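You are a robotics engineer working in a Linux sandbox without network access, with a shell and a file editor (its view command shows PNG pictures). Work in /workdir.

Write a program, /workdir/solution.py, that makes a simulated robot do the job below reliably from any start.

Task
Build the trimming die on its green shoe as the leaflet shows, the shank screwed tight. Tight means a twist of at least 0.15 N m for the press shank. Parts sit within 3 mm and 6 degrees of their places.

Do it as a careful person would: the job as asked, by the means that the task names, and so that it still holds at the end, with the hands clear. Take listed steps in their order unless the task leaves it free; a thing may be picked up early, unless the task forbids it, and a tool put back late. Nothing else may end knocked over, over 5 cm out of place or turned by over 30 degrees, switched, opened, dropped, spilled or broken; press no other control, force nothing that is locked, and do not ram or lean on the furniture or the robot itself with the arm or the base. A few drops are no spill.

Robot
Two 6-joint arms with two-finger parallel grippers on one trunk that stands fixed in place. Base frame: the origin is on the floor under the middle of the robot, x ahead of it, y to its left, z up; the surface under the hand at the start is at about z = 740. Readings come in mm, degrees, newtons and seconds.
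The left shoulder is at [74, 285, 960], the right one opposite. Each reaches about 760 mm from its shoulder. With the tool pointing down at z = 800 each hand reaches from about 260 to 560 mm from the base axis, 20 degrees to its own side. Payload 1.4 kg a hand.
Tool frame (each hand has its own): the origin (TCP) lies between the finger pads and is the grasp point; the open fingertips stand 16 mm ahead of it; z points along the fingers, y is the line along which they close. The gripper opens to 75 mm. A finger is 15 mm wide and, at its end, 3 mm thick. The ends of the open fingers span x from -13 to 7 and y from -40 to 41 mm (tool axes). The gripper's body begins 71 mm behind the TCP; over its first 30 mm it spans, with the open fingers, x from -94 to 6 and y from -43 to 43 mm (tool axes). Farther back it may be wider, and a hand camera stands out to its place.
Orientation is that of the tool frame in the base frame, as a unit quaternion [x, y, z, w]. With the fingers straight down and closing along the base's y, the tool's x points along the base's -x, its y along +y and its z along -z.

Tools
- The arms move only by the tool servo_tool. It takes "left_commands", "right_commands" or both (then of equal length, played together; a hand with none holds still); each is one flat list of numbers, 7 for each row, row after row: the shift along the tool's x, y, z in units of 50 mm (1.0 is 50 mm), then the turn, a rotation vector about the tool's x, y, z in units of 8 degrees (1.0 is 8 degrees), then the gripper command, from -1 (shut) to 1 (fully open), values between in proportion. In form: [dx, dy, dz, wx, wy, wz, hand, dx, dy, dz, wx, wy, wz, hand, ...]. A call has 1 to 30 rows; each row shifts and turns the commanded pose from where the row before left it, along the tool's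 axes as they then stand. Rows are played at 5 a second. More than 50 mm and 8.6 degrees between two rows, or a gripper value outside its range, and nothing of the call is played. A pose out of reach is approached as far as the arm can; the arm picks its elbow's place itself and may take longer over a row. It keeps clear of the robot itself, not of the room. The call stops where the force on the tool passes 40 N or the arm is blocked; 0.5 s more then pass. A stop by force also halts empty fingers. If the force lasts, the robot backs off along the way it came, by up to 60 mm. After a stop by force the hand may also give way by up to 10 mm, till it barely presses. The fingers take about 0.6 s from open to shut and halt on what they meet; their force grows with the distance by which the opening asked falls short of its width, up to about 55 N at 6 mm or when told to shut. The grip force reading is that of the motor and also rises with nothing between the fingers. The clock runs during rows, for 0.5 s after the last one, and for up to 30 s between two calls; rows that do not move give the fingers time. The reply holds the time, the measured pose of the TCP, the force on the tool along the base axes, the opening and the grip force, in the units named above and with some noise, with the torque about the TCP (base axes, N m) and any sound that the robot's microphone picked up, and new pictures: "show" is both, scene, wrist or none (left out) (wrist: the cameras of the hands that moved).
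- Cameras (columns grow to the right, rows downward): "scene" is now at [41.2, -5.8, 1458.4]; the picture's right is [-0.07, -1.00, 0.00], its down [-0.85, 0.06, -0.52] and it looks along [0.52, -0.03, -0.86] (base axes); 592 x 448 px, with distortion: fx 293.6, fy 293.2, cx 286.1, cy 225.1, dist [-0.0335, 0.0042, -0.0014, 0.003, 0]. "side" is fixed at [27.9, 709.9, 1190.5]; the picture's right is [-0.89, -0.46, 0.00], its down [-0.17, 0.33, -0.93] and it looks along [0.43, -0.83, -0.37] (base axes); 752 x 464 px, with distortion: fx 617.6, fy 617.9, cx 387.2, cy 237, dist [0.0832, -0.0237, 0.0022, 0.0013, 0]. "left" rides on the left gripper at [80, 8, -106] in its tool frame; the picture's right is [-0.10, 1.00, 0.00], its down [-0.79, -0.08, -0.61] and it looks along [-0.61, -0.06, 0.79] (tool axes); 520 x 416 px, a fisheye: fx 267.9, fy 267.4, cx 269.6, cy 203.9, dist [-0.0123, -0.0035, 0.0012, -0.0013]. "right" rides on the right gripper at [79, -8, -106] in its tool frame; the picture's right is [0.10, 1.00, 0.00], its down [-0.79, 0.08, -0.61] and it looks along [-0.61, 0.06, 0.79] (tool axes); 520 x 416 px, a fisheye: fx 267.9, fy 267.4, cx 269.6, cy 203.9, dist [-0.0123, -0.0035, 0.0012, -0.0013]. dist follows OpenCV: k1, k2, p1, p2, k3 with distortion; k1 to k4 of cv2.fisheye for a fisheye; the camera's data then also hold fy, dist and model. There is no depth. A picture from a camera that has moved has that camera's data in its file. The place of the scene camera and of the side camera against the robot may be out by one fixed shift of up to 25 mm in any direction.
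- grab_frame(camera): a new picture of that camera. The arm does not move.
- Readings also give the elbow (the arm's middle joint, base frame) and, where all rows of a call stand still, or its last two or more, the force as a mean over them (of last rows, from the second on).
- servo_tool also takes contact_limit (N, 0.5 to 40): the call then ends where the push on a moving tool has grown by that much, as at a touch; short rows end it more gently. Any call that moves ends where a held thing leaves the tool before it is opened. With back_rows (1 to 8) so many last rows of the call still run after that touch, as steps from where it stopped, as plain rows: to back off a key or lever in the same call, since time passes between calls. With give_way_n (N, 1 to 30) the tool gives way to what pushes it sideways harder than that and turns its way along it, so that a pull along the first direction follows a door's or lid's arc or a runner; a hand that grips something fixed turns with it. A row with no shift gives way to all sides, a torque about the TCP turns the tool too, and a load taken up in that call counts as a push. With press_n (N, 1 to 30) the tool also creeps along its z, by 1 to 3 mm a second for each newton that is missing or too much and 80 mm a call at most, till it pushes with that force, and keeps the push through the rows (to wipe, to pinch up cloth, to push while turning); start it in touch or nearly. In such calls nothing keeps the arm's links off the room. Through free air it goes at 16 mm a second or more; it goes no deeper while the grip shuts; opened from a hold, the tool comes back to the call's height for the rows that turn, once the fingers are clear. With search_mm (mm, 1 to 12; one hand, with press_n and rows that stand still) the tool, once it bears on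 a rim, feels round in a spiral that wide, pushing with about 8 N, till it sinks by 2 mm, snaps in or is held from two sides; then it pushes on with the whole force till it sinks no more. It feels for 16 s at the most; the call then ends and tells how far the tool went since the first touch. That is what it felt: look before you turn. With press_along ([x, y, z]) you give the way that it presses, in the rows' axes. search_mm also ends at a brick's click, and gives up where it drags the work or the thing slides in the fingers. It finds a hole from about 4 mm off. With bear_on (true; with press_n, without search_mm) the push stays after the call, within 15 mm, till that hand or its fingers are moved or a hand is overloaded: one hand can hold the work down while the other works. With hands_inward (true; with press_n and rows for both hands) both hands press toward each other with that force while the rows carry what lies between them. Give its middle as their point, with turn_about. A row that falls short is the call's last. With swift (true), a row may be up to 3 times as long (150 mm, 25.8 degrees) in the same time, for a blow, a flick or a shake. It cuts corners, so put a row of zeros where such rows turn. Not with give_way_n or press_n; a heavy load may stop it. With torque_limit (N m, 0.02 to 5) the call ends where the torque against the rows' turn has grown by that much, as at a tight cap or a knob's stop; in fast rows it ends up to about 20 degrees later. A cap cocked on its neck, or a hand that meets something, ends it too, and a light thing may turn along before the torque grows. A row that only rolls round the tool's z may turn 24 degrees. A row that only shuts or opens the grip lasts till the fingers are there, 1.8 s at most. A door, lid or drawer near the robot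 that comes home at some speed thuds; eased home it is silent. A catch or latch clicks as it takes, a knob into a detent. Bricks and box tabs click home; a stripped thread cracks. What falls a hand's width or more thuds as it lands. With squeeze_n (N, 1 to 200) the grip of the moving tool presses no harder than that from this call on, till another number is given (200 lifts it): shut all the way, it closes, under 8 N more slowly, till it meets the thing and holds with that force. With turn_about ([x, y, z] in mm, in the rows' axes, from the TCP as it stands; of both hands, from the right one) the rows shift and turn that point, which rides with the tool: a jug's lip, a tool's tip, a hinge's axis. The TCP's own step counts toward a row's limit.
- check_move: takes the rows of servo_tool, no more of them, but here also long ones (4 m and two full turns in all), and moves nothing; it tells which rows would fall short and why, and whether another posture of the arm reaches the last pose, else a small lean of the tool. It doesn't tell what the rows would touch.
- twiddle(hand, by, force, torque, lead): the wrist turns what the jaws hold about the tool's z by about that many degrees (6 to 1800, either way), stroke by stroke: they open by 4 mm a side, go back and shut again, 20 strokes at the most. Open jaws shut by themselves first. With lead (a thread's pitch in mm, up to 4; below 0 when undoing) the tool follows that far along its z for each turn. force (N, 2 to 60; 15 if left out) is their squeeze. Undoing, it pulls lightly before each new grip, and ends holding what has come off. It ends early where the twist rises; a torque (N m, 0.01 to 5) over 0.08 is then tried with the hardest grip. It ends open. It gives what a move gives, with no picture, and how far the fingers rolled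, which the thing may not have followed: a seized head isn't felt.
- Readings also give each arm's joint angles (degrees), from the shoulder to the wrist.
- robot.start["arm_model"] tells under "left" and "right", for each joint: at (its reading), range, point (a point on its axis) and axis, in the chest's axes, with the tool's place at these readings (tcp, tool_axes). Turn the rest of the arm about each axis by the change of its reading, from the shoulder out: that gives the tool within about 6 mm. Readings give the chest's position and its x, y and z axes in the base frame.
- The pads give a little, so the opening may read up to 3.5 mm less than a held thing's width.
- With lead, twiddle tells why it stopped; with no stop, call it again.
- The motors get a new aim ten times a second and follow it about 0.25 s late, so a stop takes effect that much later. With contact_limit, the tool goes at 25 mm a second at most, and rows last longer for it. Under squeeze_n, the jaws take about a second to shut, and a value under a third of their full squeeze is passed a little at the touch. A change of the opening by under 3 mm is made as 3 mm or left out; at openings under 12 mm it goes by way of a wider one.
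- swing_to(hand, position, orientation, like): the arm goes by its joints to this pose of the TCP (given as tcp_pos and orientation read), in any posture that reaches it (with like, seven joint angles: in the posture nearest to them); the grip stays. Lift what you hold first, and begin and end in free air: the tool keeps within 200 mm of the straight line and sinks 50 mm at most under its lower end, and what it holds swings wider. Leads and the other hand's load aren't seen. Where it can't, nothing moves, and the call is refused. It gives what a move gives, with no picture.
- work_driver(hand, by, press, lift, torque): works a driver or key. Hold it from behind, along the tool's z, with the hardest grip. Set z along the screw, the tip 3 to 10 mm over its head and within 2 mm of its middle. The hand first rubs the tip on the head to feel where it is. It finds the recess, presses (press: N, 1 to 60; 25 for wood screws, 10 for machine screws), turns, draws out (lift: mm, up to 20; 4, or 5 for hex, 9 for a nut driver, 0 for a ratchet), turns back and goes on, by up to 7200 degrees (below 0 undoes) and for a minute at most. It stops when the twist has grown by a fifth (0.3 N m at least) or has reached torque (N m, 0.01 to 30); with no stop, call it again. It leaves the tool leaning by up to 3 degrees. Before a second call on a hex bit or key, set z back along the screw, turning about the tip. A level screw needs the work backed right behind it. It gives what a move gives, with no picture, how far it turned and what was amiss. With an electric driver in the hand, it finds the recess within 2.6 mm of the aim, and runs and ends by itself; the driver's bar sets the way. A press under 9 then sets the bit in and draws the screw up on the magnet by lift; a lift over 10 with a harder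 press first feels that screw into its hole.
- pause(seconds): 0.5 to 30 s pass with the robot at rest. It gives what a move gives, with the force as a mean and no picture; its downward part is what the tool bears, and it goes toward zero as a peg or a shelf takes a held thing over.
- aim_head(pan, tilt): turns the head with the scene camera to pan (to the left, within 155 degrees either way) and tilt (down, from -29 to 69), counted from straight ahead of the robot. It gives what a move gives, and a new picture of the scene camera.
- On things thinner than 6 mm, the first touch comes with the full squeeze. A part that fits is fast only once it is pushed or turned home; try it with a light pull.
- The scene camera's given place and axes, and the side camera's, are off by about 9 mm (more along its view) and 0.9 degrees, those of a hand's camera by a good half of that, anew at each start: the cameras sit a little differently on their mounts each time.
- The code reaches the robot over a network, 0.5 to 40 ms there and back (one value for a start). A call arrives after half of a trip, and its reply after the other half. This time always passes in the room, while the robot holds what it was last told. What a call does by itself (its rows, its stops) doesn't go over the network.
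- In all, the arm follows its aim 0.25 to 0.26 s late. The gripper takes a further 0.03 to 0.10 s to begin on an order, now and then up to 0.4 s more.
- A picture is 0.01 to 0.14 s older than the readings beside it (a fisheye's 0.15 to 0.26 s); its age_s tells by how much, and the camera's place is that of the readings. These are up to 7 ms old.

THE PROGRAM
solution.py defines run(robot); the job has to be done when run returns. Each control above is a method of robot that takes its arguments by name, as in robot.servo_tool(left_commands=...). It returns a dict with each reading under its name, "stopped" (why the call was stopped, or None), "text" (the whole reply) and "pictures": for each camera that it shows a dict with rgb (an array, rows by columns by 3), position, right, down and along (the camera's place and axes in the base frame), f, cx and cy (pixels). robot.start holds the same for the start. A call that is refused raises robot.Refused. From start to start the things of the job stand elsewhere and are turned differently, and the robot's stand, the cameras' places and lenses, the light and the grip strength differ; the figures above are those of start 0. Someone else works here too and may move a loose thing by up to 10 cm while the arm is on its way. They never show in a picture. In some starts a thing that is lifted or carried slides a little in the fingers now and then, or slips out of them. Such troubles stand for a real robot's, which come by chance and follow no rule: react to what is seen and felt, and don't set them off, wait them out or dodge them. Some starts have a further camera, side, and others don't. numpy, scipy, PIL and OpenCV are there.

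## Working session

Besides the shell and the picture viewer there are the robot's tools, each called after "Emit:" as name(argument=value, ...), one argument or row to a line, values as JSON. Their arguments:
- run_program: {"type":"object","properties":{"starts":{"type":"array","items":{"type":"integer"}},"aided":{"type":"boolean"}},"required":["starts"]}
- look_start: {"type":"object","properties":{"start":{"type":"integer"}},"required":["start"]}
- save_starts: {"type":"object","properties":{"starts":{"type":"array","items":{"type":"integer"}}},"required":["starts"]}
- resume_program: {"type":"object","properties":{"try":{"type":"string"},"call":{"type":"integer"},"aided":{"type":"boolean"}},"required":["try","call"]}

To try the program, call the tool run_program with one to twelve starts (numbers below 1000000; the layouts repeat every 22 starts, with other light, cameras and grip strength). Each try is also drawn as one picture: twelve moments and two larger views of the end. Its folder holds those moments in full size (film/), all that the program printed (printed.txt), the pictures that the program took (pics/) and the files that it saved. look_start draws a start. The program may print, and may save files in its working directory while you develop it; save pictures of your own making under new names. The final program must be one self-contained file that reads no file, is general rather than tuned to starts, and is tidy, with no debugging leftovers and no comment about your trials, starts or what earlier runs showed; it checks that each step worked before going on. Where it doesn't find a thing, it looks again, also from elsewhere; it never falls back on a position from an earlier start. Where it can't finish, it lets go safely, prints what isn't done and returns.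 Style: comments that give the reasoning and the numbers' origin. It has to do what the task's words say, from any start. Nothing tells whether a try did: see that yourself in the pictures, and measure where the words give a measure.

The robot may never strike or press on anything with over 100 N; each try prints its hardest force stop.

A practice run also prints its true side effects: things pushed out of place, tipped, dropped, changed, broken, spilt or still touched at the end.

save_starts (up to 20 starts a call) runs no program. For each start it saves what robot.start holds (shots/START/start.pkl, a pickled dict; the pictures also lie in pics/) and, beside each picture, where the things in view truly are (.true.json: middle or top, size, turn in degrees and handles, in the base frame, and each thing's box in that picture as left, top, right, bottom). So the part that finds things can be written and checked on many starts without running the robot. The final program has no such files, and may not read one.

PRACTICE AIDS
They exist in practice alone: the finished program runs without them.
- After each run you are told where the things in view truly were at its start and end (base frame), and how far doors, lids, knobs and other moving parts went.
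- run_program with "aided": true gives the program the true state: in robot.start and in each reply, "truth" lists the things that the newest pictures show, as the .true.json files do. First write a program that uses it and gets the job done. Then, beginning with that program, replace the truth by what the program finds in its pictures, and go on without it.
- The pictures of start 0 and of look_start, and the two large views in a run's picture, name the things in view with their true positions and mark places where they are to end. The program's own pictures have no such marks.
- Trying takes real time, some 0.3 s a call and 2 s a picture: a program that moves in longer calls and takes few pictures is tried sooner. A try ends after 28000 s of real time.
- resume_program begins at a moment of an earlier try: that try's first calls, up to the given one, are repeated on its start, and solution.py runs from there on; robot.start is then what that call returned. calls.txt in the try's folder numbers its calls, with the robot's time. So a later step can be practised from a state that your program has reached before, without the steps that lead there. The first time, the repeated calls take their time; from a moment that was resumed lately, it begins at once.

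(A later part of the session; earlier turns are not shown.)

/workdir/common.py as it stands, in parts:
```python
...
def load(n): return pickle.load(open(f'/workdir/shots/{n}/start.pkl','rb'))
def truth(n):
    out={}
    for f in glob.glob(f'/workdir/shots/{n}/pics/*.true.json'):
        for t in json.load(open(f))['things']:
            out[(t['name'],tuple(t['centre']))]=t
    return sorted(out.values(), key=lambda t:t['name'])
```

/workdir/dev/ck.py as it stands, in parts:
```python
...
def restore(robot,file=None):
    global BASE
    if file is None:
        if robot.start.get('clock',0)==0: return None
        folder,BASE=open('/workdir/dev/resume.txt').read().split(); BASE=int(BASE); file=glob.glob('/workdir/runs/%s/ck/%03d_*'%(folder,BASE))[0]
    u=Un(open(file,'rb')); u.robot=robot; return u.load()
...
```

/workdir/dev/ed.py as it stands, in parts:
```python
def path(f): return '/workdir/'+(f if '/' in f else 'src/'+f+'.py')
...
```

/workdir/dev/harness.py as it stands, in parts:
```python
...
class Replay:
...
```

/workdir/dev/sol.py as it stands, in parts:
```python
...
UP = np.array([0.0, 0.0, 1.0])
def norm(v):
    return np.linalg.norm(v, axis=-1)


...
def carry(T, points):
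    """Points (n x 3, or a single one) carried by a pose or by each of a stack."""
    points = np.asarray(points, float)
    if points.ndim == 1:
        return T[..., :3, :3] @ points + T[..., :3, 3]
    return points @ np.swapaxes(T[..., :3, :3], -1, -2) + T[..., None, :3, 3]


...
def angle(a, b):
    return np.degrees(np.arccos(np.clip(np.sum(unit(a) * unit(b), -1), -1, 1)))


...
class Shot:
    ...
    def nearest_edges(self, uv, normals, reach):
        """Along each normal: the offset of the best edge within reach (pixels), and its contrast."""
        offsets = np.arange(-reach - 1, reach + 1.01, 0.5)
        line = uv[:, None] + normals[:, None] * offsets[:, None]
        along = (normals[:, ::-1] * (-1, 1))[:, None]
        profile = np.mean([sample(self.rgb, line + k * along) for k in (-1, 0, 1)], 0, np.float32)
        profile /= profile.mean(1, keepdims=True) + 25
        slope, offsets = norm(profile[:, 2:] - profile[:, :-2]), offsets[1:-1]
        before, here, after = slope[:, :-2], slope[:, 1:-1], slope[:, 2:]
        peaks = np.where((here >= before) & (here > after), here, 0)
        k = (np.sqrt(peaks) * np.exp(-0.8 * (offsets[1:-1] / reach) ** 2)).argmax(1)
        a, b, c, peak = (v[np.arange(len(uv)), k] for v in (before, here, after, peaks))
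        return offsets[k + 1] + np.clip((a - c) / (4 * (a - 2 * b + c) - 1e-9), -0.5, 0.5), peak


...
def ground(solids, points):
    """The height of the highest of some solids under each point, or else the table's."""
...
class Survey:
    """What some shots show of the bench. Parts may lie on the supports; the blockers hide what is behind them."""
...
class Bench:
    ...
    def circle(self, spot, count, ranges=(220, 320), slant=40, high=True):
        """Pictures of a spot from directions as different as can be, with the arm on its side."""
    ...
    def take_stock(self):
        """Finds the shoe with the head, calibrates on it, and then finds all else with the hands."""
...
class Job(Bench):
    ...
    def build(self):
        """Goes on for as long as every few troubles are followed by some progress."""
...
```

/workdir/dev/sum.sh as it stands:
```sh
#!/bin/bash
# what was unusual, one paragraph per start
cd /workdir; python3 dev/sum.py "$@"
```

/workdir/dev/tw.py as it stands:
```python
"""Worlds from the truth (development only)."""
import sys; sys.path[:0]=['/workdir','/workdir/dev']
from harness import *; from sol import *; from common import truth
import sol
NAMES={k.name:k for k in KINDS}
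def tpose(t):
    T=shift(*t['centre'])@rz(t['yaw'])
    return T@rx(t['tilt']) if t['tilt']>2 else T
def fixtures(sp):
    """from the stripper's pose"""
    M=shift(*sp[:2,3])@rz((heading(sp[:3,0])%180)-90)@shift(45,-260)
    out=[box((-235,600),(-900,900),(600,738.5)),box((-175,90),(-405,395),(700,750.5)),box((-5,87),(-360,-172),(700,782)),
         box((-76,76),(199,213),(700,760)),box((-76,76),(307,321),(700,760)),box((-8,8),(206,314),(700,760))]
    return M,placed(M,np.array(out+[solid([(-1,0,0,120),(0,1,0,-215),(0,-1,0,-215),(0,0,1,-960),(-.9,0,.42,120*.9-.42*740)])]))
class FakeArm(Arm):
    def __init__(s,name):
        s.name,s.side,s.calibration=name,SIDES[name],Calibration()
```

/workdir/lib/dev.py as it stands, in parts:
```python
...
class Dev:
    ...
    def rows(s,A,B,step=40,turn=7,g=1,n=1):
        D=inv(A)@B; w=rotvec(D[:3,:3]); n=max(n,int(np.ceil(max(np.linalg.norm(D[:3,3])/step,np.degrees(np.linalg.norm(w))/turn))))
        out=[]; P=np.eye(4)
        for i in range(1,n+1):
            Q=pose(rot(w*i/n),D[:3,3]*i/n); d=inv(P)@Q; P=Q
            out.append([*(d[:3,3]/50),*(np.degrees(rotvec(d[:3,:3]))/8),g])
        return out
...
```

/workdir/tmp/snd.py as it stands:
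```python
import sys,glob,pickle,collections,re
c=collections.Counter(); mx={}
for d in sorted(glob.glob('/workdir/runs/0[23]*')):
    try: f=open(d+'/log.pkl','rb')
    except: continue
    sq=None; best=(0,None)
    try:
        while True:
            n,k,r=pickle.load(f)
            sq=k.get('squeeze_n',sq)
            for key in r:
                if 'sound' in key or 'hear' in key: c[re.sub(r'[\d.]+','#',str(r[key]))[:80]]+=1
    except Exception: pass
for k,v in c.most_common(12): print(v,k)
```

Emit:
run_program(
  starts=[1008,1009,1010,1011,1012,1013,1014,1015],
  aided=true,
)

```text
start 1008: the program ran to its end; ended at 1545 s after 783 calls; force stops 0; side effects: none; picture: runs/039_start1008/film.png
truly, at the start (base frame, mm): die shoe middle [473.0, 59.0, 768.0], turned -90.0 degrees; dowel pin middle [330.0, 35.0, 774.0], turned -38.0 degrees; dowel pin middle [596.0, -261.0, 762.0], turned -172.0 degrees; dowel pin middle [561.0, -44.0, 774.0], turned -86.0 degrees; dowel pin middle [273.0, -161.0, 746.0], turned 87.0 degrees; die block middle [306.0, 378.0, 761.0], turned -121.0 degrees; guide pillar middle [540.0, -156.0, 819.0], turned -90.0 degrees; stop collar middle [318.0, 98.0, 764.0], turned -10.0 degrees; die spring middle [338.0, -357.0, 754.0], turned -107.0 degrees; guide bush middle [468.0, -329.0, 761.0], turned -83.0 degrees; die block middle [301.0, 230.0, 761.0], turned 176.0 degrees; guide pillar middle [540.0, -256.0, 819.0], turned -90.0 degrees; stop collar middle [430.0, -214.0, 764.0], turned 120.0 degrees; die spring middle [626.0, -326.0, 754.0], turned -79.0 degrees; guide bush middle [369.0, 40.0, 761.0], turned 100.0 degrees; stripper plate middle [427.0, 319.0, 764.0], turned -90.0 degrees
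truly, at the end (base frame, mm): die shoe middle [473.0, 59.0, 768.0], turned -90.0 degrees; dowel pin middle [448.0, 98.0, 778.0], turned 167.0 degrees; dowel pin middle [498.0, 22.0, 778.0], turned -148.0 degrees; dowel pin middle [449.0, 22.0, 778.0], turned -31.0 degrees; dowel pin middle [498.0, 98.0, 779.0], turned 13.0 degrees; die block middle [493.0, 60.0, 793.0], turned 91.0 degrees; guide pillar middle [473.0, 136.0, 817.0], turned -25.0 degrees; stop collar middle [473.0, 136.0, 796.0], turned -166.0 degrees; die spring middle [473.0, -16.0, 830.0], turned 23.0 degrees; guide bush middle [473.0, -16.0, 854.0], turned -76.0 degrees; die block middle [454.0, 60.0, 793.0], turned -89.0 degrees; guide pillar middle [473.0, -16.0, 817.0], turned -68.0 degrees; stop collar middle [473.0, -16.0, 796.0], turned 142.0 degrees; die spring middle [473.0, 137.0, 830.0], turned -37.0 degrees; guide bush middle [472.0, 136.0, 854.0], turned -103.0 degrees; stripper plate middle [473.0, 60.0, 812.0], turned 90.0 degrees
done
calls 783 clock 1545.1 cpu 59 MB 369

start 1009: the program ran to its end; ended at 1420 s after 748 calls; force stops 0; side effects: none; picture: runs/039_start1009/film.png
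truly, at the start (base frame, mm): die shoe middle [483.0, -89.0, 768.0], turned 71.0 degrees; dowel pin middle [352.0, -477.0, 762.0], turned 63.0 degrees; dowel pin middle [310.0, -269.0, 774.0], turned 171.0 degrees; dowel pin middle [397.0, -330.0, 774.0], turned -1.0 degrees; dowel pin middle [594.0, -408.0, 762.0], turned 81.0 degrees; die block middle [306.0, 352.0, 757.0], turned -44.0 degrees; guide pillar middle [546.0, -285.0, 819.0], turned -90.0 degrees; stop collar middle [339.0, -52.0, 764.0], turned -53.0 degrees; die spring middle [568.0, -463.0, 766.0], turned 171.0 degrees; guide bush middle [432.0, -513.0, 749.0], turned 165.0 degrees; die block middle [320.0, 210.0, 761.0], turned 92.0 degrees; guide pillar middle [546.0, -385.0, 819.0], turned -90.0 degrees; stop collar middle [335.0, -408.0, 764.0], turned -125.0 degrees; die spring middle [282.0, -386.0, 754.0], turned -15.0 degrees; guide bush middle [362.0, -276.0, 761.0], turned 5.0 degrees; stripper plate middle [435.0, 190.0, 764.0], turned -90.0 degrees
truly, at the end (base frame, mm): die shoe middle [483.0, -89.0, 768.0], turned 71.0 degrees; dowel pin middle [495.0, -133.0, 779.0], turned -63.0 degrees; dowel pin middle [448.0, -117.0, 778.0], turned -134.0 degrees; dowel pin middle [472.0, -45.0, 778.0], turned 56.0 degrees; dowel pin middle [519.0, -61.0, 778.0], turned 122.0 degrees; die block middle [465.0, -82.0, 793.0], turned -109.0 degrees; guide pillar middle [459.0, -161.0, 817.0], turned -82.0 degrees; stop collar middle [459.0, -161.0, 796.0], turned 87.0 degrees; die spring middle [507.0, -17.0, 830.0], turned 106.0 degrees; guide bush middle [507.0, -17.0, 854.0], turned -125.0 degrees; die block middle [502.0, -95.0, 793.0], turned 71.0 degrees; guide pillar middle [507.0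, -17.0, 817.0], turned -56.0 degrees; stop collar middle [508.0, -17.0, 796.0], turned -114.0 degrees; die spring middle [458.0, -161.0, 830.0], turned 97.0 degrees; guide bush middle [459.0, -161.0, 854.0], turned -65.0 degrees; stripper plate middle [483.0, -89.0, 812.0], turned -109.0 degrees
done
calls 748 clock 1420.2 cpu 65 MB 431

start 1010: the program ran to its end; ended at 1359 s after 694 calls; force stops 0; side effects: none; picture: runs/039_start1010/film.png
truly, at the start (base frame, mm): die shoe middle [481.0, 39.0, 768.0], turned -90.0 degrees; dowel pin middle [544.0, -112.0, 774.0], turned -128.0 degrees; dowel pin middle [598.0, -297.0, 746.0], turned 91.0 degrees; dowel pin middle [276.0, -68.0, 762.0], turned -46.0 degrees; dowel pin middle [336.0, -124.0, 774.0], turned 51.0 degrees; die block middle [363.0, 380.0, 761.0], turned -81.0 degrees; guide pillar middle [547.0, -176.0, 819.0], turned -90.0 degrees; stop collar middle [333.0, 80.0, 764.0], turned 54.0 degrees; die spring middle [262.0, -207.0, 754.0], turned 145.0 degrees; guide bush middle [569.0, -373.0, 750.0], turned 127.0 degrees; die block middle [344.0, 181.0, 761.0], turned 162.0 degrees; guide pillar middle [547.0, -276.0, 819.0], turned -90.0 degrees; stop collar middle [430.0, -139.0, 764.0], turned 33.0 degrees; die spring middle [638.0, -327.0, 754.0], turned -25.0 degrees; guide bush middle [477.0, -413.0, 749.0], turned 107.0 degrees; stripper plate middle [436.0, 299.0, 764.0], turned -90.0 degrees
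truly, at the end (base frame, mm): die shoe middle [481.0, 39.0, 768.0], turned -90.0 degrees; dowel pin middle [506.0, 1.0, 778.0], turned -113.0 degrees; dowel pin middle [506.0, 77.0, 778.0], turned 56.0 degrees; dowel pin middle [456.0, 77.0, 778.0], turned -19.0 degrees; dowel pin middle [456.0, 1.0, 778.0], turned 67.0 degrees; die block middle [461.0, 39.0, 793.0], turned -91.0 degrees; guide pillar middle [480.0, -37.0, 817.0], turned -66.0 degrees; stop collar middle [481.0, 115.0, 796.0], turned -99.0 degrees; die spring middle [481.0, 115.0, 830.0], turned -141.0 degrees; guide bush middle [480.0, 114.0, 855.0], turned 175.0 degrees; die block middle [501.0, 39.0, 793.0], turned 90.0 degrees; guide pillar middle [481.0, 115.0, 817.0], turned -125.0 degrees; stop collar middle [480.0, -37.0, 796.0], turned 21.0 degrees; die spring middle [480.0, -37.0, 830.0], turned 19.0 degrees; guide bush middle [479.0, -38.0, 854.0], turned 120.0 degrees; stripper plate middle [481.0, 39.0, 812.0], turned -91.0 degrees
done
calls 694 clock 1358.8 cpu 59 MB 381

start 1011: the program ran to its end; ended at 1285 s after 646 calls; force stops 0; side effects: none; picture: runs/039_start1011/film.png
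truly, at the start (base frame, mm): die shoe middle [530.0, 130.0, 768.0], turned -90.0 degrees; dowel pin middle [330.0, -207.0, 746.0], turned 90.0 degrees; dowel pin middle [490.0, -11.0, 774.0], turned -103.0 degrees; dowel pin middle [434.0, -186.0, 774.0], turned 153.0 degrees; die block middle [440.0, 546.0, 757.0], turned -165.0 degrees; guide pillar middle [596.0, -85.0, 819.0], turned -90.0 degrees; stop collar middle [362.0, 64.0, 764.0], turned 21.0 degrees; die spring middle [649.0, -128.0, 754.0], turned -31.0 degrees; guide bush middle [430.0, 220.0, 761.0], turned 45.0 degrees; die block middle [332.0, 378.0, 756.0], turned 72.0 degrees; guide pillar middle [596.0, -185.0, 819.0], turned -90.0 degrees; stop collar middle [615.0, -12.0, 764.0], turned -80.0 degrees; die spring middle [479.0, -291.0, 754.0], turned -64.0 degrees; guide bush middle [362.0, -248.0, 761.0], turned 37.0 degrees; stripper plate middle [485.0, 390.0, 764.0], turned -90.0 degrees; punch plate middle [575.0, 390.0, 765.0], turned -90.0 degrees
truly, at the end (base frame, mm): die shoe middle [530.0, 130.0, 768.0], turned -90.0 degrees; dowel pin middle [555.0, 168.0, 778.0], turned 16.0 degrees; dowel pin middle [505.0, 168.0, 778.0], turned -111.0 degrees; dowel pin middle [505.0, 92.0, 778.0], turned 147.0 degrees; dowel pin middle [555.0, 92.0, 778.0], turned -117.0 degrees; die block middle [550.0, 130.0, 793.0], turned 90.0 degrees; guide pillar middle [530.0, 206.0, 817.0], turned -36.0 degrees; stop collar middle [530.0, 206.0, 796.0], turned -108.0 degrees; die spring middle [530.0, 206.0, 830.0], turned 22.0 degrees; guide bush middle [529.0, 206.0, 854.0], turned -8.0 degrees; die block middle [510.0, 130.0, 793.0], turned -91.0 degrees; guide pillar middle [530.0, 54.0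, 817.0], turned -40.0 degrees; stop collar middle [530.0, 54.0, 796.0], turned -20.0 degrees; die spring middle [530.0, 54.0, 830.0], turned -108.0 degrees; guide bush middle [529.0, 54.0, 854.0], turned 23.0 degrees; stripper plate middle [530.0, 130.0, 812.0], turned 90.0 degrees
done
calls 646 clock 1284.7 cpu 73 MB 390

start 1012: the program ran to its end; ended at 1456 s after 729 calls; force stops 0; side effects: none; picture: runs/039_start1012/film.png
truly, at the start (base frame, mm): die shoe middle [521.0, -49.0, 768.0], turned 103.0 degrees; dowel pin middle [428.0, -220.0, 774.0], turned 47.0 degrees; dowel pin middle [395.0, -249.0, 774.0], turned 66.0 degrees; dowel pin middle [412.0, -405.0, 774.0], turned -108.0 degrees; dowel pin middle [664.0, -276.0, 762.0], turned -28.0 degrees; die block middle [328.0, 163.0, 755.0], turned 101.0 degrees; guide pillar middle [596.0, -235.0, 819.0], turned -90.0 degrees; stop collar middle [356.0, -216.0, 764.0], turned 90.0 degrees; die spring middle [472.0, -395.0, 766.0], turned 113.0 degrees; guide bush middle [356.0, -335.0, 761.0], turned 171.0 degrees; die block middle [400.0, 170.0, 761.0], turned -90.0 degrees; guide pillar middle [596.0, -335.0, 819.0], turned -90.0 degrees; stop collar middle [339.0, -273.0, 752.0], turned 60.0 degrees; die spring middle [656.0, -353.0, 754.0], turned -126.0 degrees; guide bush middle [340.0, -143.0, 749.0], turned -45.0 degrees; stripper plate middle [485.0, 240.0, 764.0], turned -90.0 degrees
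truly, at the end (base frame, mm): die shoe middle [521.0, -49.0, 768.0], turned 103.0 degrees; dowel pin middle [554.0, -81.0, 778.0], turned 67.0 degrees; dowel pin middle [506.0, -92.0, 778.0], turned 126.0 degrees; dowel pin middle [488.0, -18.0, 779.0], turned -74.0 degrees; dowel pin middle [537.0, -7.0, 778.0], turned 13.0 degrees; die block middle [541.0, -45.0, 793.0], turned 104.0 degrees; guide pillar middle [504.0, 26.0, 817.0], turned -54.0 degrees; stop collar middle [538.0, -123.0, 796.0], turned -95.0 degrees; die spring middle [537.0, -123.0, 830.0], turned -177.0 degrees; guide bush middle [537.0, -123.0, 854.0], turned 150.0 degrees; die block middle [502.0, -54.0, 793.0], turned -77.0 degrees; guide pillar middle [538.0, -123.0, 817.0], turned -55.0 degrees; stop collar middle [505.0, 25.0, 796.0], turned 85.0 degrees; die spring middle [505.0, 26.0, 830.0], turned -94.0 degrees; guide bush middle [505.0, 27.0, 854.0], turned -71.0 degrees; stripper plate middle [521.0, -49.0, 812.0], turned -78.0 degrees
done
calls 729 clock 1455.7 cpu 92 MB 384

start 1013: the program ran to its end; ended at 1232 s after 637 calls; force stops 0; side effects: none; picture: runs/039_start1013/film.png
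truly, at the start (base frame, mm): die shoe middle [529.0, -39.0, 768.0], turned 91.0 degrees; dowel pin middle [358.0, -352.0, 774.0], turned 149.0 degrees; dowel pin middle [589.0, -200.0, 774.0], turned -72.0 degrees; dowel pin middle [575.0, -443.0, 774.0], turned 74.0 degrees; dowel pin middle [350.0, -439.0, 774.0], turned 168.0 degrees; die block middle [328.0, 238.0, 761.0], turned 77.0 degrees; guide pillar middle [576.0, -288.0, 819.0], turned -88.0 degrees; stop collar middle [344.0, -396.0, 764.0], turned 174.0 degrees; die spring middle [311.0, -74.0, 754.0], turned 71.0 degrees; guide bush middle [340.0, -131.0, 761.0], turned 88.0 degrees; die block middle [321.0, 93.0, 761.0], turned 152.0 degrees; guide pillar middle [580.0, -388.0, 819.0], turned -88.0 degrees; stop collar middle [408.0, -227.0, 764.0], turned -58.0 degrees; die spring middle [440.0, -273.0, 766.0], turned 7.0 degrees; guide bush middle [322.0, -478.0, 749.0], turned -11.0 degrees; stripper plate middle [448.0, 183.0, 764.0], turned -88.0 degrees
truly, at the end (base frame, mm): die shoe middle [529.0, -39.0, 768.0], turned 90.0 degrees; dowel pin middle [505.0, -78.0, 778.0], turned 146.0 degrees; dowel pin middle [504.0, -2.0, 778.0], turned -24.0 degrees; dowel pin middle [554.0, -1.0, 778.0], turned 119.0 degrees; dowel pin middle [555.0, -77.0, 780.0], turned -162.0 degrees; die block middle [549.0, -39.0, 793.0], turned 90.0 degrees; guide pillar middle [530.0, -115.0, 817.0], turned -89.0 degrees; stop collar middle [529.0, -115.0, 796.0], turned -178.0 degrees; die spring middle [529.0, 37.0, 830.0], turned -177.0 degrees; guide bush middle [529.0, 36.0, 854.0], turned 154.0 degrees; die block middle [510.0, -40.0, 793.0], turned -89.0 degrees; guide pillar middle [529.0,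 37.0, 817.0], turned -51.0 degrees; stop collar middle [529.0, 37.0, 796.0], turned -85.0 degrees; die spring middle [529.0, -116.0, 830.0], turned -14.0 degrees; guide bush middle [530.0, -116.0, 855.0], turned -43.0 degrees; stripper plate middle [529.0, -39.0, 812.0], turned -90.0 degrees
done
calls 637 clock 1232.0 cpu 48 MB 347

start 1014: the program ran to its end; ended at 1687 s after 854 calls; force stops 0; side effects: none; picture: runs/039_start1014/film.png
truly, at the start (base frame, mm): die shoe middle [576.0, 51.0, 768.0], turned -90.0 degrees; dowel pin middle [720.0, -214.0, 762.0], turned 162.0 degrees; dowel pin middle [477.0, -239.0, 774.0], turned -179.0 degrees; dowel pin middle [503.0, -328.0, 774.0], turned -106.0 degrees; dowel pin middle [445.0, -342.0, 774.0], turned -66.0 degrees; die block middle [461.0, 477.0, 757.0], turned 118.0 degrees; guide pillar middle [644.0, -164.0, 819.0], turned -90.0 degrees; stop collar middle [483.0, 159.0, 764.0], turned -6.0 degrees; die spring middle [365.0, -6.0, 753.0], turned 93.0 degrees; guide bush middle [362.0, -90.0, 749.0], turned 5.0 degrees; die block middle [429.0, 288.0, 761.0], turned 168.0 degrees; guide pillar middle [645.0, -264.0, 819.0], turned -90.0 degrees; stop collar middle [383.0, -182.0, 753.0], turned -87.0 degrees; die spring middle [439.0, -70.0, 766.0], turned -127.0 degrees; guide bush middle [407.0, -295.0, 761.0], turned -150.0 degrees; stripper plate middle [530.0, 310.0, 764.0], turned -90.0 degrees
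truly, at the end (base frame, mm): die shoe middle [576.0, 51.0, 768.0], turned -90.0 degrees; dowel pin middle [601.0, 89.0, 778.0], turned 179.0 degrees; dowel pin middle [551.0, 89.0, 778.0], turned 134.0 degrees; dowel pin middle [601.0, 13.0, 778.0], turned -87.0 degrees; dowel pin middle [552.0, 13.0, 778.0], turned -40.0 degrees; die block middle [557.0, 51.0, 793.0], turned -90.0 degrees; guide pillar middle [576.0, 127.0, 817.0], turned -84.0 degrees; stop collar middle [576.0, 127.0, 796.0], turned -136.0 degrees; die spring middle [576.0, -26.0, 830.0], turned 135.0 degrees; guide bush middle [576.0, 126.0, 854.0], turned 46.0 degrees; die block middle [596.0, 51.0, 793.0], turned 90.0 degrees; guide pillar middle [577.0, -26.0, 817.0], turned -89.0 degrees; stop collar middle [576.0, -26.0, 796.0], turned -29.0 degrees; die spring middle [575.0, 127.0, 830.0], turned -107.0 degrees; guide bush middle [577.0, -26.0, 854.0], turned 154.0 degrees; stripper plate middle [576.0, 51.0, 812.0], turned -90.0 degrees
done
calls 854 clock 1686.8 cpu 74 MB 367

start 1015: the program ran to its end; ended at 1824 s after 895 calls; force stops 0; side effects: none; picture: runs/039_start1015/film.png
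truly, at the start (base frame, mm): die shoe middle [530.0, 130.0, 768.0], turned -90.0 degrees; dowel pin middle [612.0, 71.0, 774.0], turned -167.0 degrees; dowel pin middle [649.0, -216.0, 746.0], turned 91.0 degrees; dowel pin middle [338.0, -96.0, 762.0], turned 58.0 degrees; dowel pin middle [453.0, -10.0, 774.0], turned 164.0 degrees; die block middle [350.0, 532.0, 760.0], turned -84.0 degrees; guide pillar middle [596.0, -85.0, 819.0], turned -90.0 degrees; stop collar middle [325.0, -145.0, 752.0], turned -79.0 degrees; die spring middle [431.0, 64.0, 766.0], turned 140.0 degrees; guide bush middle [386.0, -320.0, 749.0], turned -58.0 degrees; die block middle [401.0, 219.0, 761.0], turned 93.0 degrees; guide pillar middle [596.0, -185.0, 819.0], turned -90.0 degrees; stop collar middle [337.0, 86.0, 752.0], turned 49.0 degrees; die spring middle [407.0, -74.0, 766.0], turned 49.0 degrees; guide bush middle [650.0, -121.0, 749.0], turned -159.0 degrees; stripper plate middle [485.0, 390.0, 764.0], turned -90.0 degrees
truly, at the end (base frame, mm): die shoe middle [530.0, 130.0, 768.0], turned -90.0 degrees; dowel pin middle [555.0, 168.0, 778.0], turned -175.0 degrees; dowel pin middle [555.0, 92.0, 778.0], turned 50.0 degrees; dowel pin middle [505.0, 168.0, 778.0], turned 97.0 degrees; dowel pin middle [505.0, 92.0, 778.0], turned 173.0 degrees; die block middle [550.0, 130.0, 793.0], turned 89.0 degrees; guide pillar middle [529.0, 54.0, 817.0], turned -22.0 degrees; stop collar middle [530.0, 206.0, 796.0], turned -161.0 degrees; die spring middle [530.0, 206.0, 830.0], turned 161.0 degrees; guide bush middle [529.0, 207.0, 854.0], turned 71.0 degrees; die block middle [510.0, 130.0, 793.0], turned -91.0 degrees; guide pillar middle [529.0, 206.0, 817.0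], turned -141.0 degrees; stop collar middle [529.0, 54.0, 796.0], turned -23.0 degrees; die spring middle [529.0, 54.0, 830.0], turned 89.0 degrees; guide bush middle [529.0, 54.0, 854.0], turned -128.0 degrees; stripper plate middle [530.0, 130.0, 812.0], turned 90.0 degrees
done
calls 895 clock 1824.3 cpu 138 MB 438
```

```bash
cd /workdir && dev/sum.sh 039; for d in runs/039*; do grep "tighten at" $d/log.txt | awk 'NR==2{printf "air %s: ",$NF} /load -2/{printf "%s ", $NF}'; echo; done
```

```text
# 1008 pin(r p36) 2.8e-0.8 !push home 1.8e-1.8 | pin(r p30) 1.6e-0.6 !push home | pin(l t91 p1 to) | pin(l t90 p48) | pillar(l p54) 3.6e-3.6 !push home | spring(r p48) !504 die spring is not where it was | shank(r t89 p19) !732 held thing left tool sq-pl(2.1 0.2 -1.8°) sq-pl(0.3 0.3 0.4°) sq-pu(0.3 0.9 -0.5°)
# 1009 pin(r p23) 4.1e-0.1 !push home 2.7e0.3 !push home | block(l t9 p20) !slide 4.0 | spring(r p30) !416 die spring is not where it was | bush(r p6) 8.6e-0.6 !push home 3.4e-0.4 !push home | bush(r t179 p37 to) | shank(r t89 p23) sq-pl(0.8 -0.1 -1.8°) sq-pl(0.1 -0.6 0.1°) sq-pu(0.2 0.4 -1.5°)
# 1010 pin(r p24) 1.5e-1.5 | pillar(r p66 to) | pin(r t90 p24 to) | spring(l p30) 1.6e-1.6 | bush(r p43) 1.6e-0.6 !push home | shank(r t89 p35) sq-pl(0.6 0.2 -1.8°) sq-pl(0.2 0.8 -0.1°) sq-pu(0.2 0.7 -1.4°)
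# 1011 pin(r p54) PLAN pin none !166 dowel pin is out of reach | pin(r t90 p0 to) | pin(l t90 p48) | spring(r p36 to) | shank(l t86 p7) sq-pl(1.0 0.0 -1.9°) sq-pl(-0.1 0.9 0.0°) sq-pu(0.7 0.9 -0.7°)
# 1012 pin(r p24) 0.1e1.9 | block(r t13 p19 to) | pin(r t93 p11 to) !173 dowel pin is not where it was PLAN pin none !185 dowel pin is out of reach | punch(l t83 p43 to) | punch(l t86 p38 to) | shank(r t89 p47) sq-pl(2.1 0.1 -2.2°) sq-pl(0.9 0.2 -0.1°) sq-pu(1.0 -0.7 -1.3°) sq-pu(0.9 -0.3 -1.4°)
# 1013 bush(l p42) 2.1e-1.1 !push home | shank(l t89 p17) sq-pl(-0.3 -0.1 -1.9°) sq-pl(-0.6 -0.8 0°) sq-pu(-0.3 -0.8 -1.4°) sq-pu(-0.3 -1.0 -0.3°)
# 1014 pin(l p54) 1.5e-0.5 !push home | pillar(r p77 to) | pin(r p49 to) | block(l p54) !jump 1 [-5.5 2.2 -3.2 -0.1 -0.1 -0.6] q [14 69 37 53 38 -69] load 4 0.58/127 !slide 3.2 !278 die block is stuck at mouth of its guide | block(l p42) !jump 1 [-8.7 3.2 -5.3 0.2 -0.1 -0.7] q [17 69 33 57 52 -70] load 4 0.58/94 !jump 1 [4.3 -0.7 2.1 -0.1 -0.1 0.2] q [13 65 42 55 49 -73] load 0 0.66/120 | block(l t7 p29) !jump 1 [-5.0 2.3 -3.3 0.2 -0.2 -0.5] q [20 66 36 66 55 -67] load 4 0.67/60 | stripper(l p42) | spring(l p36) 2.9e-2.9 !push home | plate(l p17) !565 out of reach | plate(l p48) | bush(l p41) !606 guide bush is not where it was | bush(l p42) 2.1e-0.1 !push home | shank(r t86 p41 to) | shank(r t90 p36) sq-pl(1.3 0.2 -2.1°) sq-pl(-0.2 -0.5 0.3°) sq-pu(0.3 -1.1 -0.5°)
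# 1015 pin(l p37) PLAN pin none !169 dowel pin is out of reach PLAN pin none !180 dowel pin is out of reach PLAN pin none !217 dowel pin is out of reach | pillar(r p66 to) | pin(r t90 p30 to) | pin(l t91 p35 to) | pin(l p24) 1.8e-0.8 !push home | block(l p24) !336 held thing left tool | block(l p0) !418 die block did not go in | bush(r t179 p41 to) | shank(r t88 p9) !782 press shank is not where it was | shank(r t89 p24) sq-pl(0.5 -0.3 -2.2°) sq-pl(0.2 0.6 0.3°) sq-pu(0.1 0.4 -0.7°)
air 0.03: 0.04 0.07 0.02 0.06 0.03 0.05 0.05 0.18 0.19 0.23 0.35 one 0.18 0.19 0.46 
air 0.02: 0.00 0.04 0.01 0.05 0.04 0.05 0.01 0.23 0.22 0.30 0.26 
air 0.04: 0.04 0.08 0.06 0.03 0.06 0.04 0.06 0.21 0.19 0.30 0.31 0.45 
air 0.02: 0.05 0.03 0.05 0.08 0.01 0.06 0.03 0.23 0.24 0.72 
air 0.01: 0.08 0.05 0.08 0.04 0.09 0.03 0.07 0.06 0.04 0.06 0.29 0.24 0.47 
air 0.03: 0.05 0.06 0.06 0.06 0.05 0.03 0.08 0.06 0.23 0.35 0.56 
air 0.05: 0.07 0.03 0.08 -0.01 0.06 0.00 0.06 0.05 0.20 0.20 0.28 0.38 
air 0.06: 0.08 0.04 0.04 0.02 0.06 0.05 0.05 0.16 0.22 0.24 0.41 0.35 
```

```bash
cd /workdir && for s in 1011 1012 1015; do echo "# $s"; grep -E "FOUND pin|PLAN pi|TROUBLE|checkpoint.*pin" runs/039_start$s/log.txt | head -26 | cut -c1-150; done; cat tmp/s2.py; python3 tmp/snd.py
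```

```text
# 1011
FOUND pin [435 -189 775]t1e3 [681 -223 762]t0e250 [491 -14 774]t0e3 [330 -209 743]t91e4
== checkpoint 70 pin t=132
PLAN pin l cost 11 at [491 -14 774] tilt 0 grip [-5 0 24] pitch 36/36 seat lean 0.0 0.0
== checkpoint 98 pin t=207
PLAN pin l cost 12 at [435 -189 775] tilt 1 grip [-5 0 24] pitch 43/42 seat lean 0.0 0.0
== checkpoint 136 pin t=265
PLAN pin r cost 17 at [681 -223 762] tilt 0 grip [-6 0 23] pitch 54/54 seat lean 0.0 0.0
== checkpoint 166 pin t=316
PLAN pin none
! TROUBLE 166 the dowel pin is out of reach
FOUND pin [330 -210 745]t90e3
== checkpoint 176 pin t=343
PLAN pin r cost 39 at [330 -210 745] tilt 90 grip [12 0 15] pitch 0/90 to [460 -52 758] lean 0.0 0
== checkpoint 190 pin t=371
PLAN pin l cost 22 at [459 -53 757] tilt 90 grip [10 0 25] pitch 48/42 seat lean 0.0 0.0
PLAN pillar r cost 10 at [596 -189 817] tilt 0 grip [-3 0 48] pitch 42/42 seat lean 0.0 0.0
PLAN pillar l cost 11 at [597 -88 818] tilt 0 grip [-3 0 32] pitch 54/54 seat lean 0.0 0.0
# 1012
FOUND pin [349 141 748]t93e371 [429 -221 775]t0e1 [412 -406 775]t1e1 [396 -250 775]t0e1
== checkpoint 71 pin t=136
PLAN pin r cost 11 at [396 -250 775] tilt 0 grip [0 0 26] pitch 0/0 seat lean 0.0 0.0
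== checkpoint 99 pin t=210
PLAN pin r cost 11 at [412 -406 775] tilt 1 grip [3 0 25] pitch 24/24 seat lean 0.0 0.0
== checkpoint 128 pin t=258
PLAN pin r cost 11 at [429 -221 775] tilt 0 grip [-3 0 25] pitch 24/24 seat lean 0.0 0.0
== checkpoint 157 pin t=302
== checkpoint 171 pin t=332
PLAN pin r cost 41 at [349 141 748] tilt 93 grip [3 -14 0] pitch 11/90 to [383 -398 758] lean 0.0 0
! TROUBLE 173 the dowel pin is not where it was
FOUND pin [291 237 740]t91e324
== checkpoint 185 pin t=366
PLAN pin none
! TROUBLE 185 the dowel pin is out of reach
FOUND pin
== checkpoint 195 pin t=392
FOUND pin [667 -277 761]t1e3
PLAN pin r cost 18 at [667 -277 761] tilt 1 grip [-3 0 30] pitch 30/30 seat lean 0.0 0.0
PLAN pillar r cost 10 at [597 -336 818] tilt 0 grip [-2 0 48] pitch 30/30 seat lean 0.0 0.0
PLAN pillar r cost 10 at [597 -236 817] tilt 0 grip [-2 0 48] pitch 36/36 seat lean 0.0 0.0
# 1015
FOUND pin [451 -7 774]t1e4 [336 -94 763]t0e3 [610 75 774]t1e4 [647 -214 744]t90e3
== checkpoint 72 pin t=135
PLAN pin l cost 11 at [336 -94 763] tilt 0 grip [0 0 26] pitch 0/0 seat lean 0.0 0.0
== checkpoint 109 pin t=225
PLAN pin l cost 11 at [451 -7 774] tilt 1 grip [3 0 25] pitch 24/24 seat lean 0.0 0.0
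== checkpoint 136 pin t=268
PLAN pin l cost 11 at [610 75 774] tilt 1 grip [-5 0 24] pitch 37/36 seat lean 0.0 0.0
== checkpoint 169 pin t=315
PLAN pin none
! TROUBLE 169 the dowel pin is out of reach
FOUND pin [766 -312 744]t90e151
== checkpoint 180 pin t=346
PLAN pin none
! TROUBLE 180 the dowel pin is out of reach
FOUND pin
== checkpoint 180 pin t=346
FOUND pin [648 -213 744]t90e3
PLAN pin none
! TROUBLE 217 the dowel pin is out of reach
FOUND pin [647 -214 746]t90e3
== checkpoint 227 pin t=453
PLAN pillar r cost 28 at [595 -182 817] tilt 0 grip [-11 0 50] pitch 66/66 to [382 -123 760] lean 0.0 0
== checkpoint 245 pin t=490
PLAN pin r cost 44 at [647 -214 746] tilt 90 grip [-12 0 9] pitch 30/120 to [381 12 758] lean 0.0 0
== checkpoint 260 pin t=526
PLAN pin l cost 31 at [383 12 757] tilt 91 grip [11 0 20] pitch 35/54 to [381 12 774] lean 0.0 0.0
import sys; sys.path[:0]=['/workdir/dev']
from ck import *
d='/workdir/runs/035_start15'
class R: pass
job=restore(R(),sorted(glob.glob(d+'/ck/*'))[-1]); job.failed=[]
m=job.choose(PIN); s=m.source; a=s.arm; T=s.tools(m.grip,s.like(m.grip)); q=a.joints_for(T@shift(z=-HOVER))
print(m.cost,m.part.T[:3,3],PIN.widths[m.grip],q.round(),a.q.round(),job.arm.name,a.name, job.arm.q.round())
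b=hand_balls(PIN.gaps[m.grip]); print(arm_clearance(a,np.array([a.joints(),q]),job.solids(),b))
for mg in (14,8,4): print(route(a,q,job.solids(),b,mg) is not None, route(job.arm,PARK,job.solids(),OPEN_HAND,mg) is not None)
print([(p.kind.name,p.T[:3,3].round()) for p in job.parts if norm((p.T-m.part.T)[:3,3])<200])
H=T@shift(z=-HOVER); inward=unit((arm_base(a.side)-H[:3,3])*(1,1,0))
for up,back in ((35, 0), (80, 0), (80, 60), (140, 0), (140, 100), (210, 60), (210, 180), (40, 120)):
    v=a.joints_for(shift(*UP*up+inward*back)@H); t=np.linspace(0,1,9)[:,None]; print(up,back,a.room(v).round(),arm_clearance(a,q+t*(v-q),job.solids(),b).round() if np.isfinite(v).all() else '')
1 thud
```

```bash
cd /workdir && cat > tmp/rp.py <<'EOF'
"""replay from a checkpoint and show finder candidates: RUN ck [kind]"""
import sys,os; sys.path[:0]=['/workdir/dev']
d='/workdir/runs/'+sys.argv[1]; n=int(sys.argv[2]); os.makedirs('/workdir/tmp/w_start0',exist_ok=True); os.chdir('/workdir/tmp/w_start0')
from ck import *
import sol
r=Replay(d,n); job=restore(r,glob.glob(d+'/ck/%03d_*'%n)[0]) if n else Job(r)
tiles=[]; so=Survey.stands_out; want=sys.argv[3] if len(sys.argv)>3 else 'pin'
def s(sv,fit):
    v=so(sv,fit); L=sys._getframe(1).f_locals; kind=L['kind']; rank=(fit.score+.4*L['contrast'])*(.5+.5*v)
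    if want in kind.name and rank>.27:
        pts=carry(fit.T,kind.points); print(fit.T[:3,3].round(),'t%.0f'%angle(fit.T[:3,2],UP),'rank %.2f score %.2f/%d contr %.2f out %.2f sunk %.1f views %d'%(rank,fit.score,fit.count,L['contrast'],v,(ground(sv.supports,pts)-pts[:,2]).max(),len(fit.sights)))
        for sg in (fit.sights*2)[:2]:
            c=sg.uv.mean(0); M=np.array([[3,0,100-3*c[0]],[0,3,75-3*c[1]]],float); im=cv2.warpAffine(sg.shot.rgb[:,:,::-1].copy(),M,(200,150),flags=cv2.INTER_CUBIC)
            for u in sg.uv[::2]: cv2.circle(im,tuple(np.round(M@np.r_[u,1]).astype(int)),0,(255,0,255),-1)
            cv2.putText(im,'%d %d %.2f'%(*fit.T[:2,3],rank),(3,12),0,.45,(0,0,255),1); tiles.append(im)
    return v
Survey.stands_out=s
class Stop(BaseException): pass
ap=Bench.add_parts; left=[int(sys.argv[4]) if len(sys.argv)>4 else 1]
def add(job,sv,kind,*a):
    f=ap(job,sv,kind,*a)
    if want in kind.name:
        print('->',[p.T[:3,3].round() for p in f]); left[0]-=1
        if not left[0]: raise Stop
    return f
Bench.add_parts=add
try:
    if not n: job.take_stock()
    job.build()
except (Stop,Done) as e: print(repr(e))
while len(tiles)%6: tiles.append(tiles[0]*0)
cv2.imwrite('/workdir/tmp/%s.png'%os.environ.get('OUT','a'),np.vstack([np.hstack(tiles[i:i+6]) for i in range(0,len(tiles),6)]))
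EOF
(OUT=b python3 tmp/rp.py 039_start1015 169 > tmp/o1 2>&1 &  OUT=c python3 tmp/rp.py 039_start1012 0 > tmp/o2 2>&1; OUT=d python3 tmp/rp.py 039_start1012 171 >> tmp/o2 2>&1; wait); cat tmp/o1 tmp/o2; python3 -c "
import cv2,numpy as np
cv2.imwrite('/workdir/tmp/a.png',np.vstack([cv2.imread('/workdir/tmp/%s.png'%k) for k in 'bcd']))"
```

```text
[ 591. -364.  762.] t1 rank 0.39 score 0.26/106 contr 0.58 out 0.59 sunk 0.2 views 3
[ 730. -306.  763.] t1 rank 0.28 score 0.15/181 contr 0.57 out 0.48 sunk -0.5 views 4
[ 766. -312.  744.] t90 rank 0.44 score 0.32/178 contr 0.66 out 0.52 sunk 1.1 views 4
[ 743. -325.  746.] t91 rank 0.36 score 0.29/177 contr 0.54 out 0.43 sunk -0.2 views 4
[ 611. -374.  746.] t90 rank 0.31 score 0.21/99 contr 0.52 out 0.48 sunk -1.4 views 3
-> [array([ 766., -312.,  744.])]
Stop()
[ 396. -250.  775.] t0 rank 0.76 score 0.44/231 contr 0.82 out 0.99 sunk -0.8 views 5
[ 412. -406.  775.] t1 rank 0.79 score 0.48/193 contr 0.79 out 0.99 sunk -1.0 views 5
[ 429. -221.  775.] t0 rank 0.85 score 0.55/229 contr 0.75 out 0.99 sunk -1.1 views 5
[ 666. -277.  761.] t1 rank 0.68 score 0.49/220 contr 0.48 out 0.98 sunk 1.1 views 5
[349. 141. 748.] t93 rank 0.89 score 0.71/42 contr 0.49 out 0.97 sunk -1.0 views 3
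[ 621. -490.  746.] t90 rank 0.34 score 0.25/215 contr 0.47 out 0.53 sunk -0.4 views 5
[ 611. -553.  745.] t91 rank 0.28 score 0.19/199 contr 0.45 out 0.51 sunk 0.0 views 5
[ 752. -477.  745.] t89 rank 0.30 score 0.24/225 contr 0.42 out 0.46 sunk 0.7 views 5
[ 288. -540.  743.] t91 rank 0.34 score 0.30/194 contr 0.41 out 0.47 sunk 2.3 views 5
-> [array([349., 141., 748.]), array([ 429., -221.,  775.]), array([ 412., -406.,  775.]), array([ 396., -250.,  775.])]
Stop()
[291. 142. 740.] t89 rank 0.36 score 0.33/207 contr 0.32 out 0.60 sunk 5.5 views 5
[291. 237. 740.] t91 rank 0.36 score 0.32/202 contr 0.30 out 0.63 sunk 5.5 views 5
-> [array([291., 237., 740.])]
Stop()
```

View /workdir/tmp/a.png

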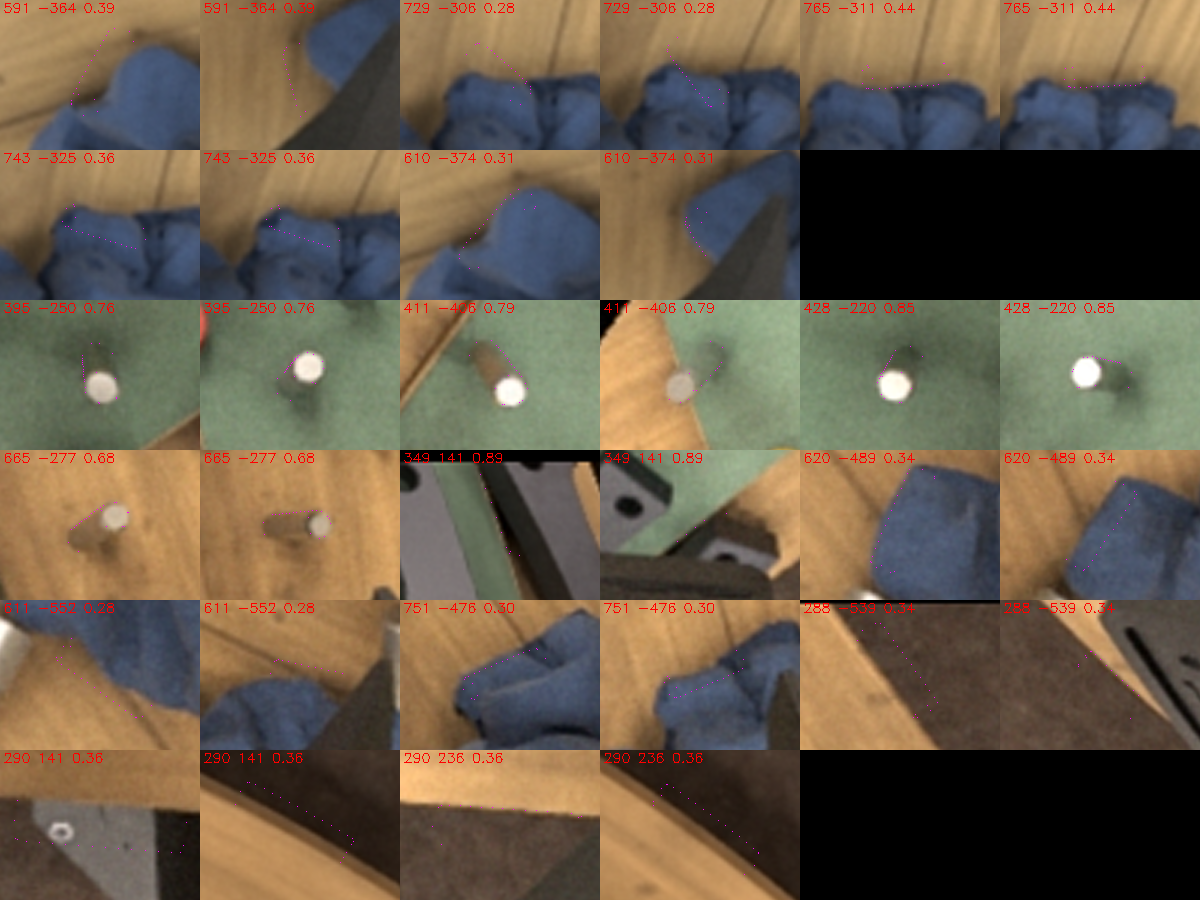

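```bash
cd /workdir && cat par.sh; grep -n "def truth" -A8 dev/tw.py; cat > tmp/cand.py <<'EOF'
"""replay take_stock and dump all candidates"""
import sys,os; sys.path[:0]=['/workdir/dev']
os.makedirs('/workdir/tmp/w_start0',exist_ok=True); os.chdir('/workdir/tmp/w_start0')
from ck import *
os.makedirs('/workdir/tmp/cand',exist_ok=True)
so=Survey.stands_out; rows=[]
def s(sv,fit,*a):
    v=so(sv,fit,*a); L=sys._getframe(1).f_locals; kind=L['kind']; pts=carry(fit.T,kind.points)
    name={'punch':'trimming punch'}.get(kind.name,kind.name)
    e=min([norm(t['centre']-fit.T[:3,3]) for t in tr if t['name']==name]+[999])
    rows.append((d[-9:],kind.name,fit.T[:3,3],fit.score,fit.count,L['contrast'],v,(ground(sv.supports,pts)-pts[:,2]).max(),e)); return v
Survey.stands_out=s
for d in sys.argv[1:]:
    d='/workdir/'+d; tr=truth(int(d.split('start')[-1])%22); rows=[]
    job=Job(Replay(d,0)); job.take_stock()
    pickle.dump((rows,[(p.kind.name,p.T) for p in job.parts]),open('/workdir/tmp/cand/'+os.path.basename(d),'wb'))
EOF
time (ls -d runs/03[689]* | xargs -P2 -n5 python3 tmp/cand.py) 2>&1 | tail -5
```

```text
#!/bin/bash
# par.sh script n...: runs the script on halves of the arguments
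s=$1; shift; a=("$@"); [ $# = 0 ] && a=($(seq 0 21)); h=$(( (${#a[@]}+1)/2 ))
python3 $s "${a[@]:0:h}" > tmp/o1.txt 2>&1 & python3 $s "${a[@]:h}" > tmp/o2.txt 2>&1; wait; cat tmp/o1.txt tmp/o2.txt
real	5m33.206s
user	10m31.843s
sys	0m2.169s
```

```bash
cd /workdir && cat > tmp/cand2.py <<'EOF'
import pickle,glob,numpy as np,collections
np.set_printoptions(precision=2,suppress=True,linewidth=200)
R=[]
for f in sorted(glob.glob('/workdir/tmp/cand/*')):
    rows,parts=pickle.load(open(f,'rb'))
    for r in rows:
        chosen=min([np.linalg.norm(T[:3,3]-r[2]) for n,T in parts if n==r[1]]+[99])
        true=r[8]<9 or (chosen<.01 and (r[8]==999 or r[4]>60)); near=r[8]<16 or chosen<16 and (r[8]==999 or r[4]>60)
        R.append(r+(true,near))
F={'old':lambda s,n,c,o,k:(s+.4*c)*(.5+.5*o),
   'new':lambda s,n,c,o,k:(s+.4*c)*(.35+.65*o*o)*min(1,n/120)**.5*(k<4.5)}
for kind in dict.fromkeys(r[1] for r in R):
    best={}
    for r in R:
        if r[1]==kind and r[9]:
            key=next((k for k in best if k[0]==r[0] and np.linalg.norm(best[k][2]-r[2])<16),(r[0],len(best)))
            if key not in best or F['old'](*r[3:8])>F['old'](*best[key][3:8]): best[key]=r
    T=np.array([r[3:8] for r in best.values()]); N=[r[3:8] for r in R if r[1]==kind and not r[10]]
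    print(kind,len(T),'min',T.min(0)[:4],'sunk',T[:,4].max().round(1),*[(k,np.sort([f(*t) for t in T])[:3],np.sort([f(*t) for t in N]+[0])[::-1][:4]) for k,f in F.items()])
EOF
python3 tmp/cand2.py | sed 's/array//g'
```

```text
punch plate 20 min [  0.64 712.     0.78   0.99] sunk -6.8 ('old', ([0.96, 1.02, 1.04]), ([0.58, 0.54, 0.53, 0.52])) ('new', ([0.95, 1.01, 1.03]), ([0.53, 0.5 , 0.5 , 0.48]))
stripper plate 20 min [  0.61 655.     0.78   0.97] sunk -7.1 ('old', ([0.93, 0.97, 1.01]), ([0.46, 0.45, 0.45, 0.44])) ('new', ([0.92, 0.95, 0.99]), ([0.43, 0.42, 0.42, 0.41]))
stop collar 40 min [  0.62 290.     0.67   0.94] sunk -0.1 ('old', ([0.88, 0.94, 0.94]), ([0.43, 0.35, 0.34, 0.32])) ('new', ([0.88, 0.89, 0.92]), ([0.27, 0.24, 0.24, 0.22]))
die spring 40 min [  0.42 299.     0.5    0.8 ] sunk 3.2 ('old', ([0.73, 0.76, 0.77]), ([0])) ('new', ([0.71, 0.72, 0.76]), ([0]))
guide bush 40 min [  0.42 281.     0.35   0.92] sunk 0.2 ('old', ([0.66, 0.68, 0.68]), ([0.34, 0.34, 0.33, 0.32])) ('new', ([0.66, 0.66, 0.68]), ([0.26, 0.26, 0.25, 0.23]))
punch 20 min [  0.53 380.     0.47   0.45] sunk -0.6 ('old', ([0.59, 0.6 , 0.6 ]), ([0.47, 0.42, 0.41, 0.41])) ('new', ([0.4 , 0.41, 0.43]), ([0.4 , 0.36, 0.35, 0.35]))
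die block 40 min [  0.52 479.     0.6    0.74] sunk 0.4 ('old', ([0.82, 0.83, 0.84]), ([0.38, 0.38, 0.36, 0.35])) ('new', ([0.68, 0.71, 0.73]), ([0.34, 0.33, 0.29, 0.29]))
press shank 20 min [  0.21 371.     0.6    0.78] sunk 11.4 ('old', ([0.43, 0.45, 0.47]), ([0.42, 0.42, 0.34, 0.32])) ('new', ([0.  , 0.  , 0.36]), ([0.41, 0.4 , 0.29, 0.26]))
guide pillar 40 min [  0.43 203.     0.67   0.69] sunk -3.7 ('old', ([0.69, 0.72, 0.73]), ([0.47, 0.47, 0.46, 0.46])) ('new', ([0.56, 0.57, 0.66]), ([0.34, 0.34, 0.33, 0.33]))
dowel pin 80 min [  0.34 152.     0.39   0.8 ] sunk 2.9 ('old', ([0.58, 0.61, 0.61]), ([0.89, 0.5 , 0.42, 0.4 ])) ('new', ([0.54, 0.57, 0.58]), ([0.52, 0.3 , 0.27, 0.27]))
```

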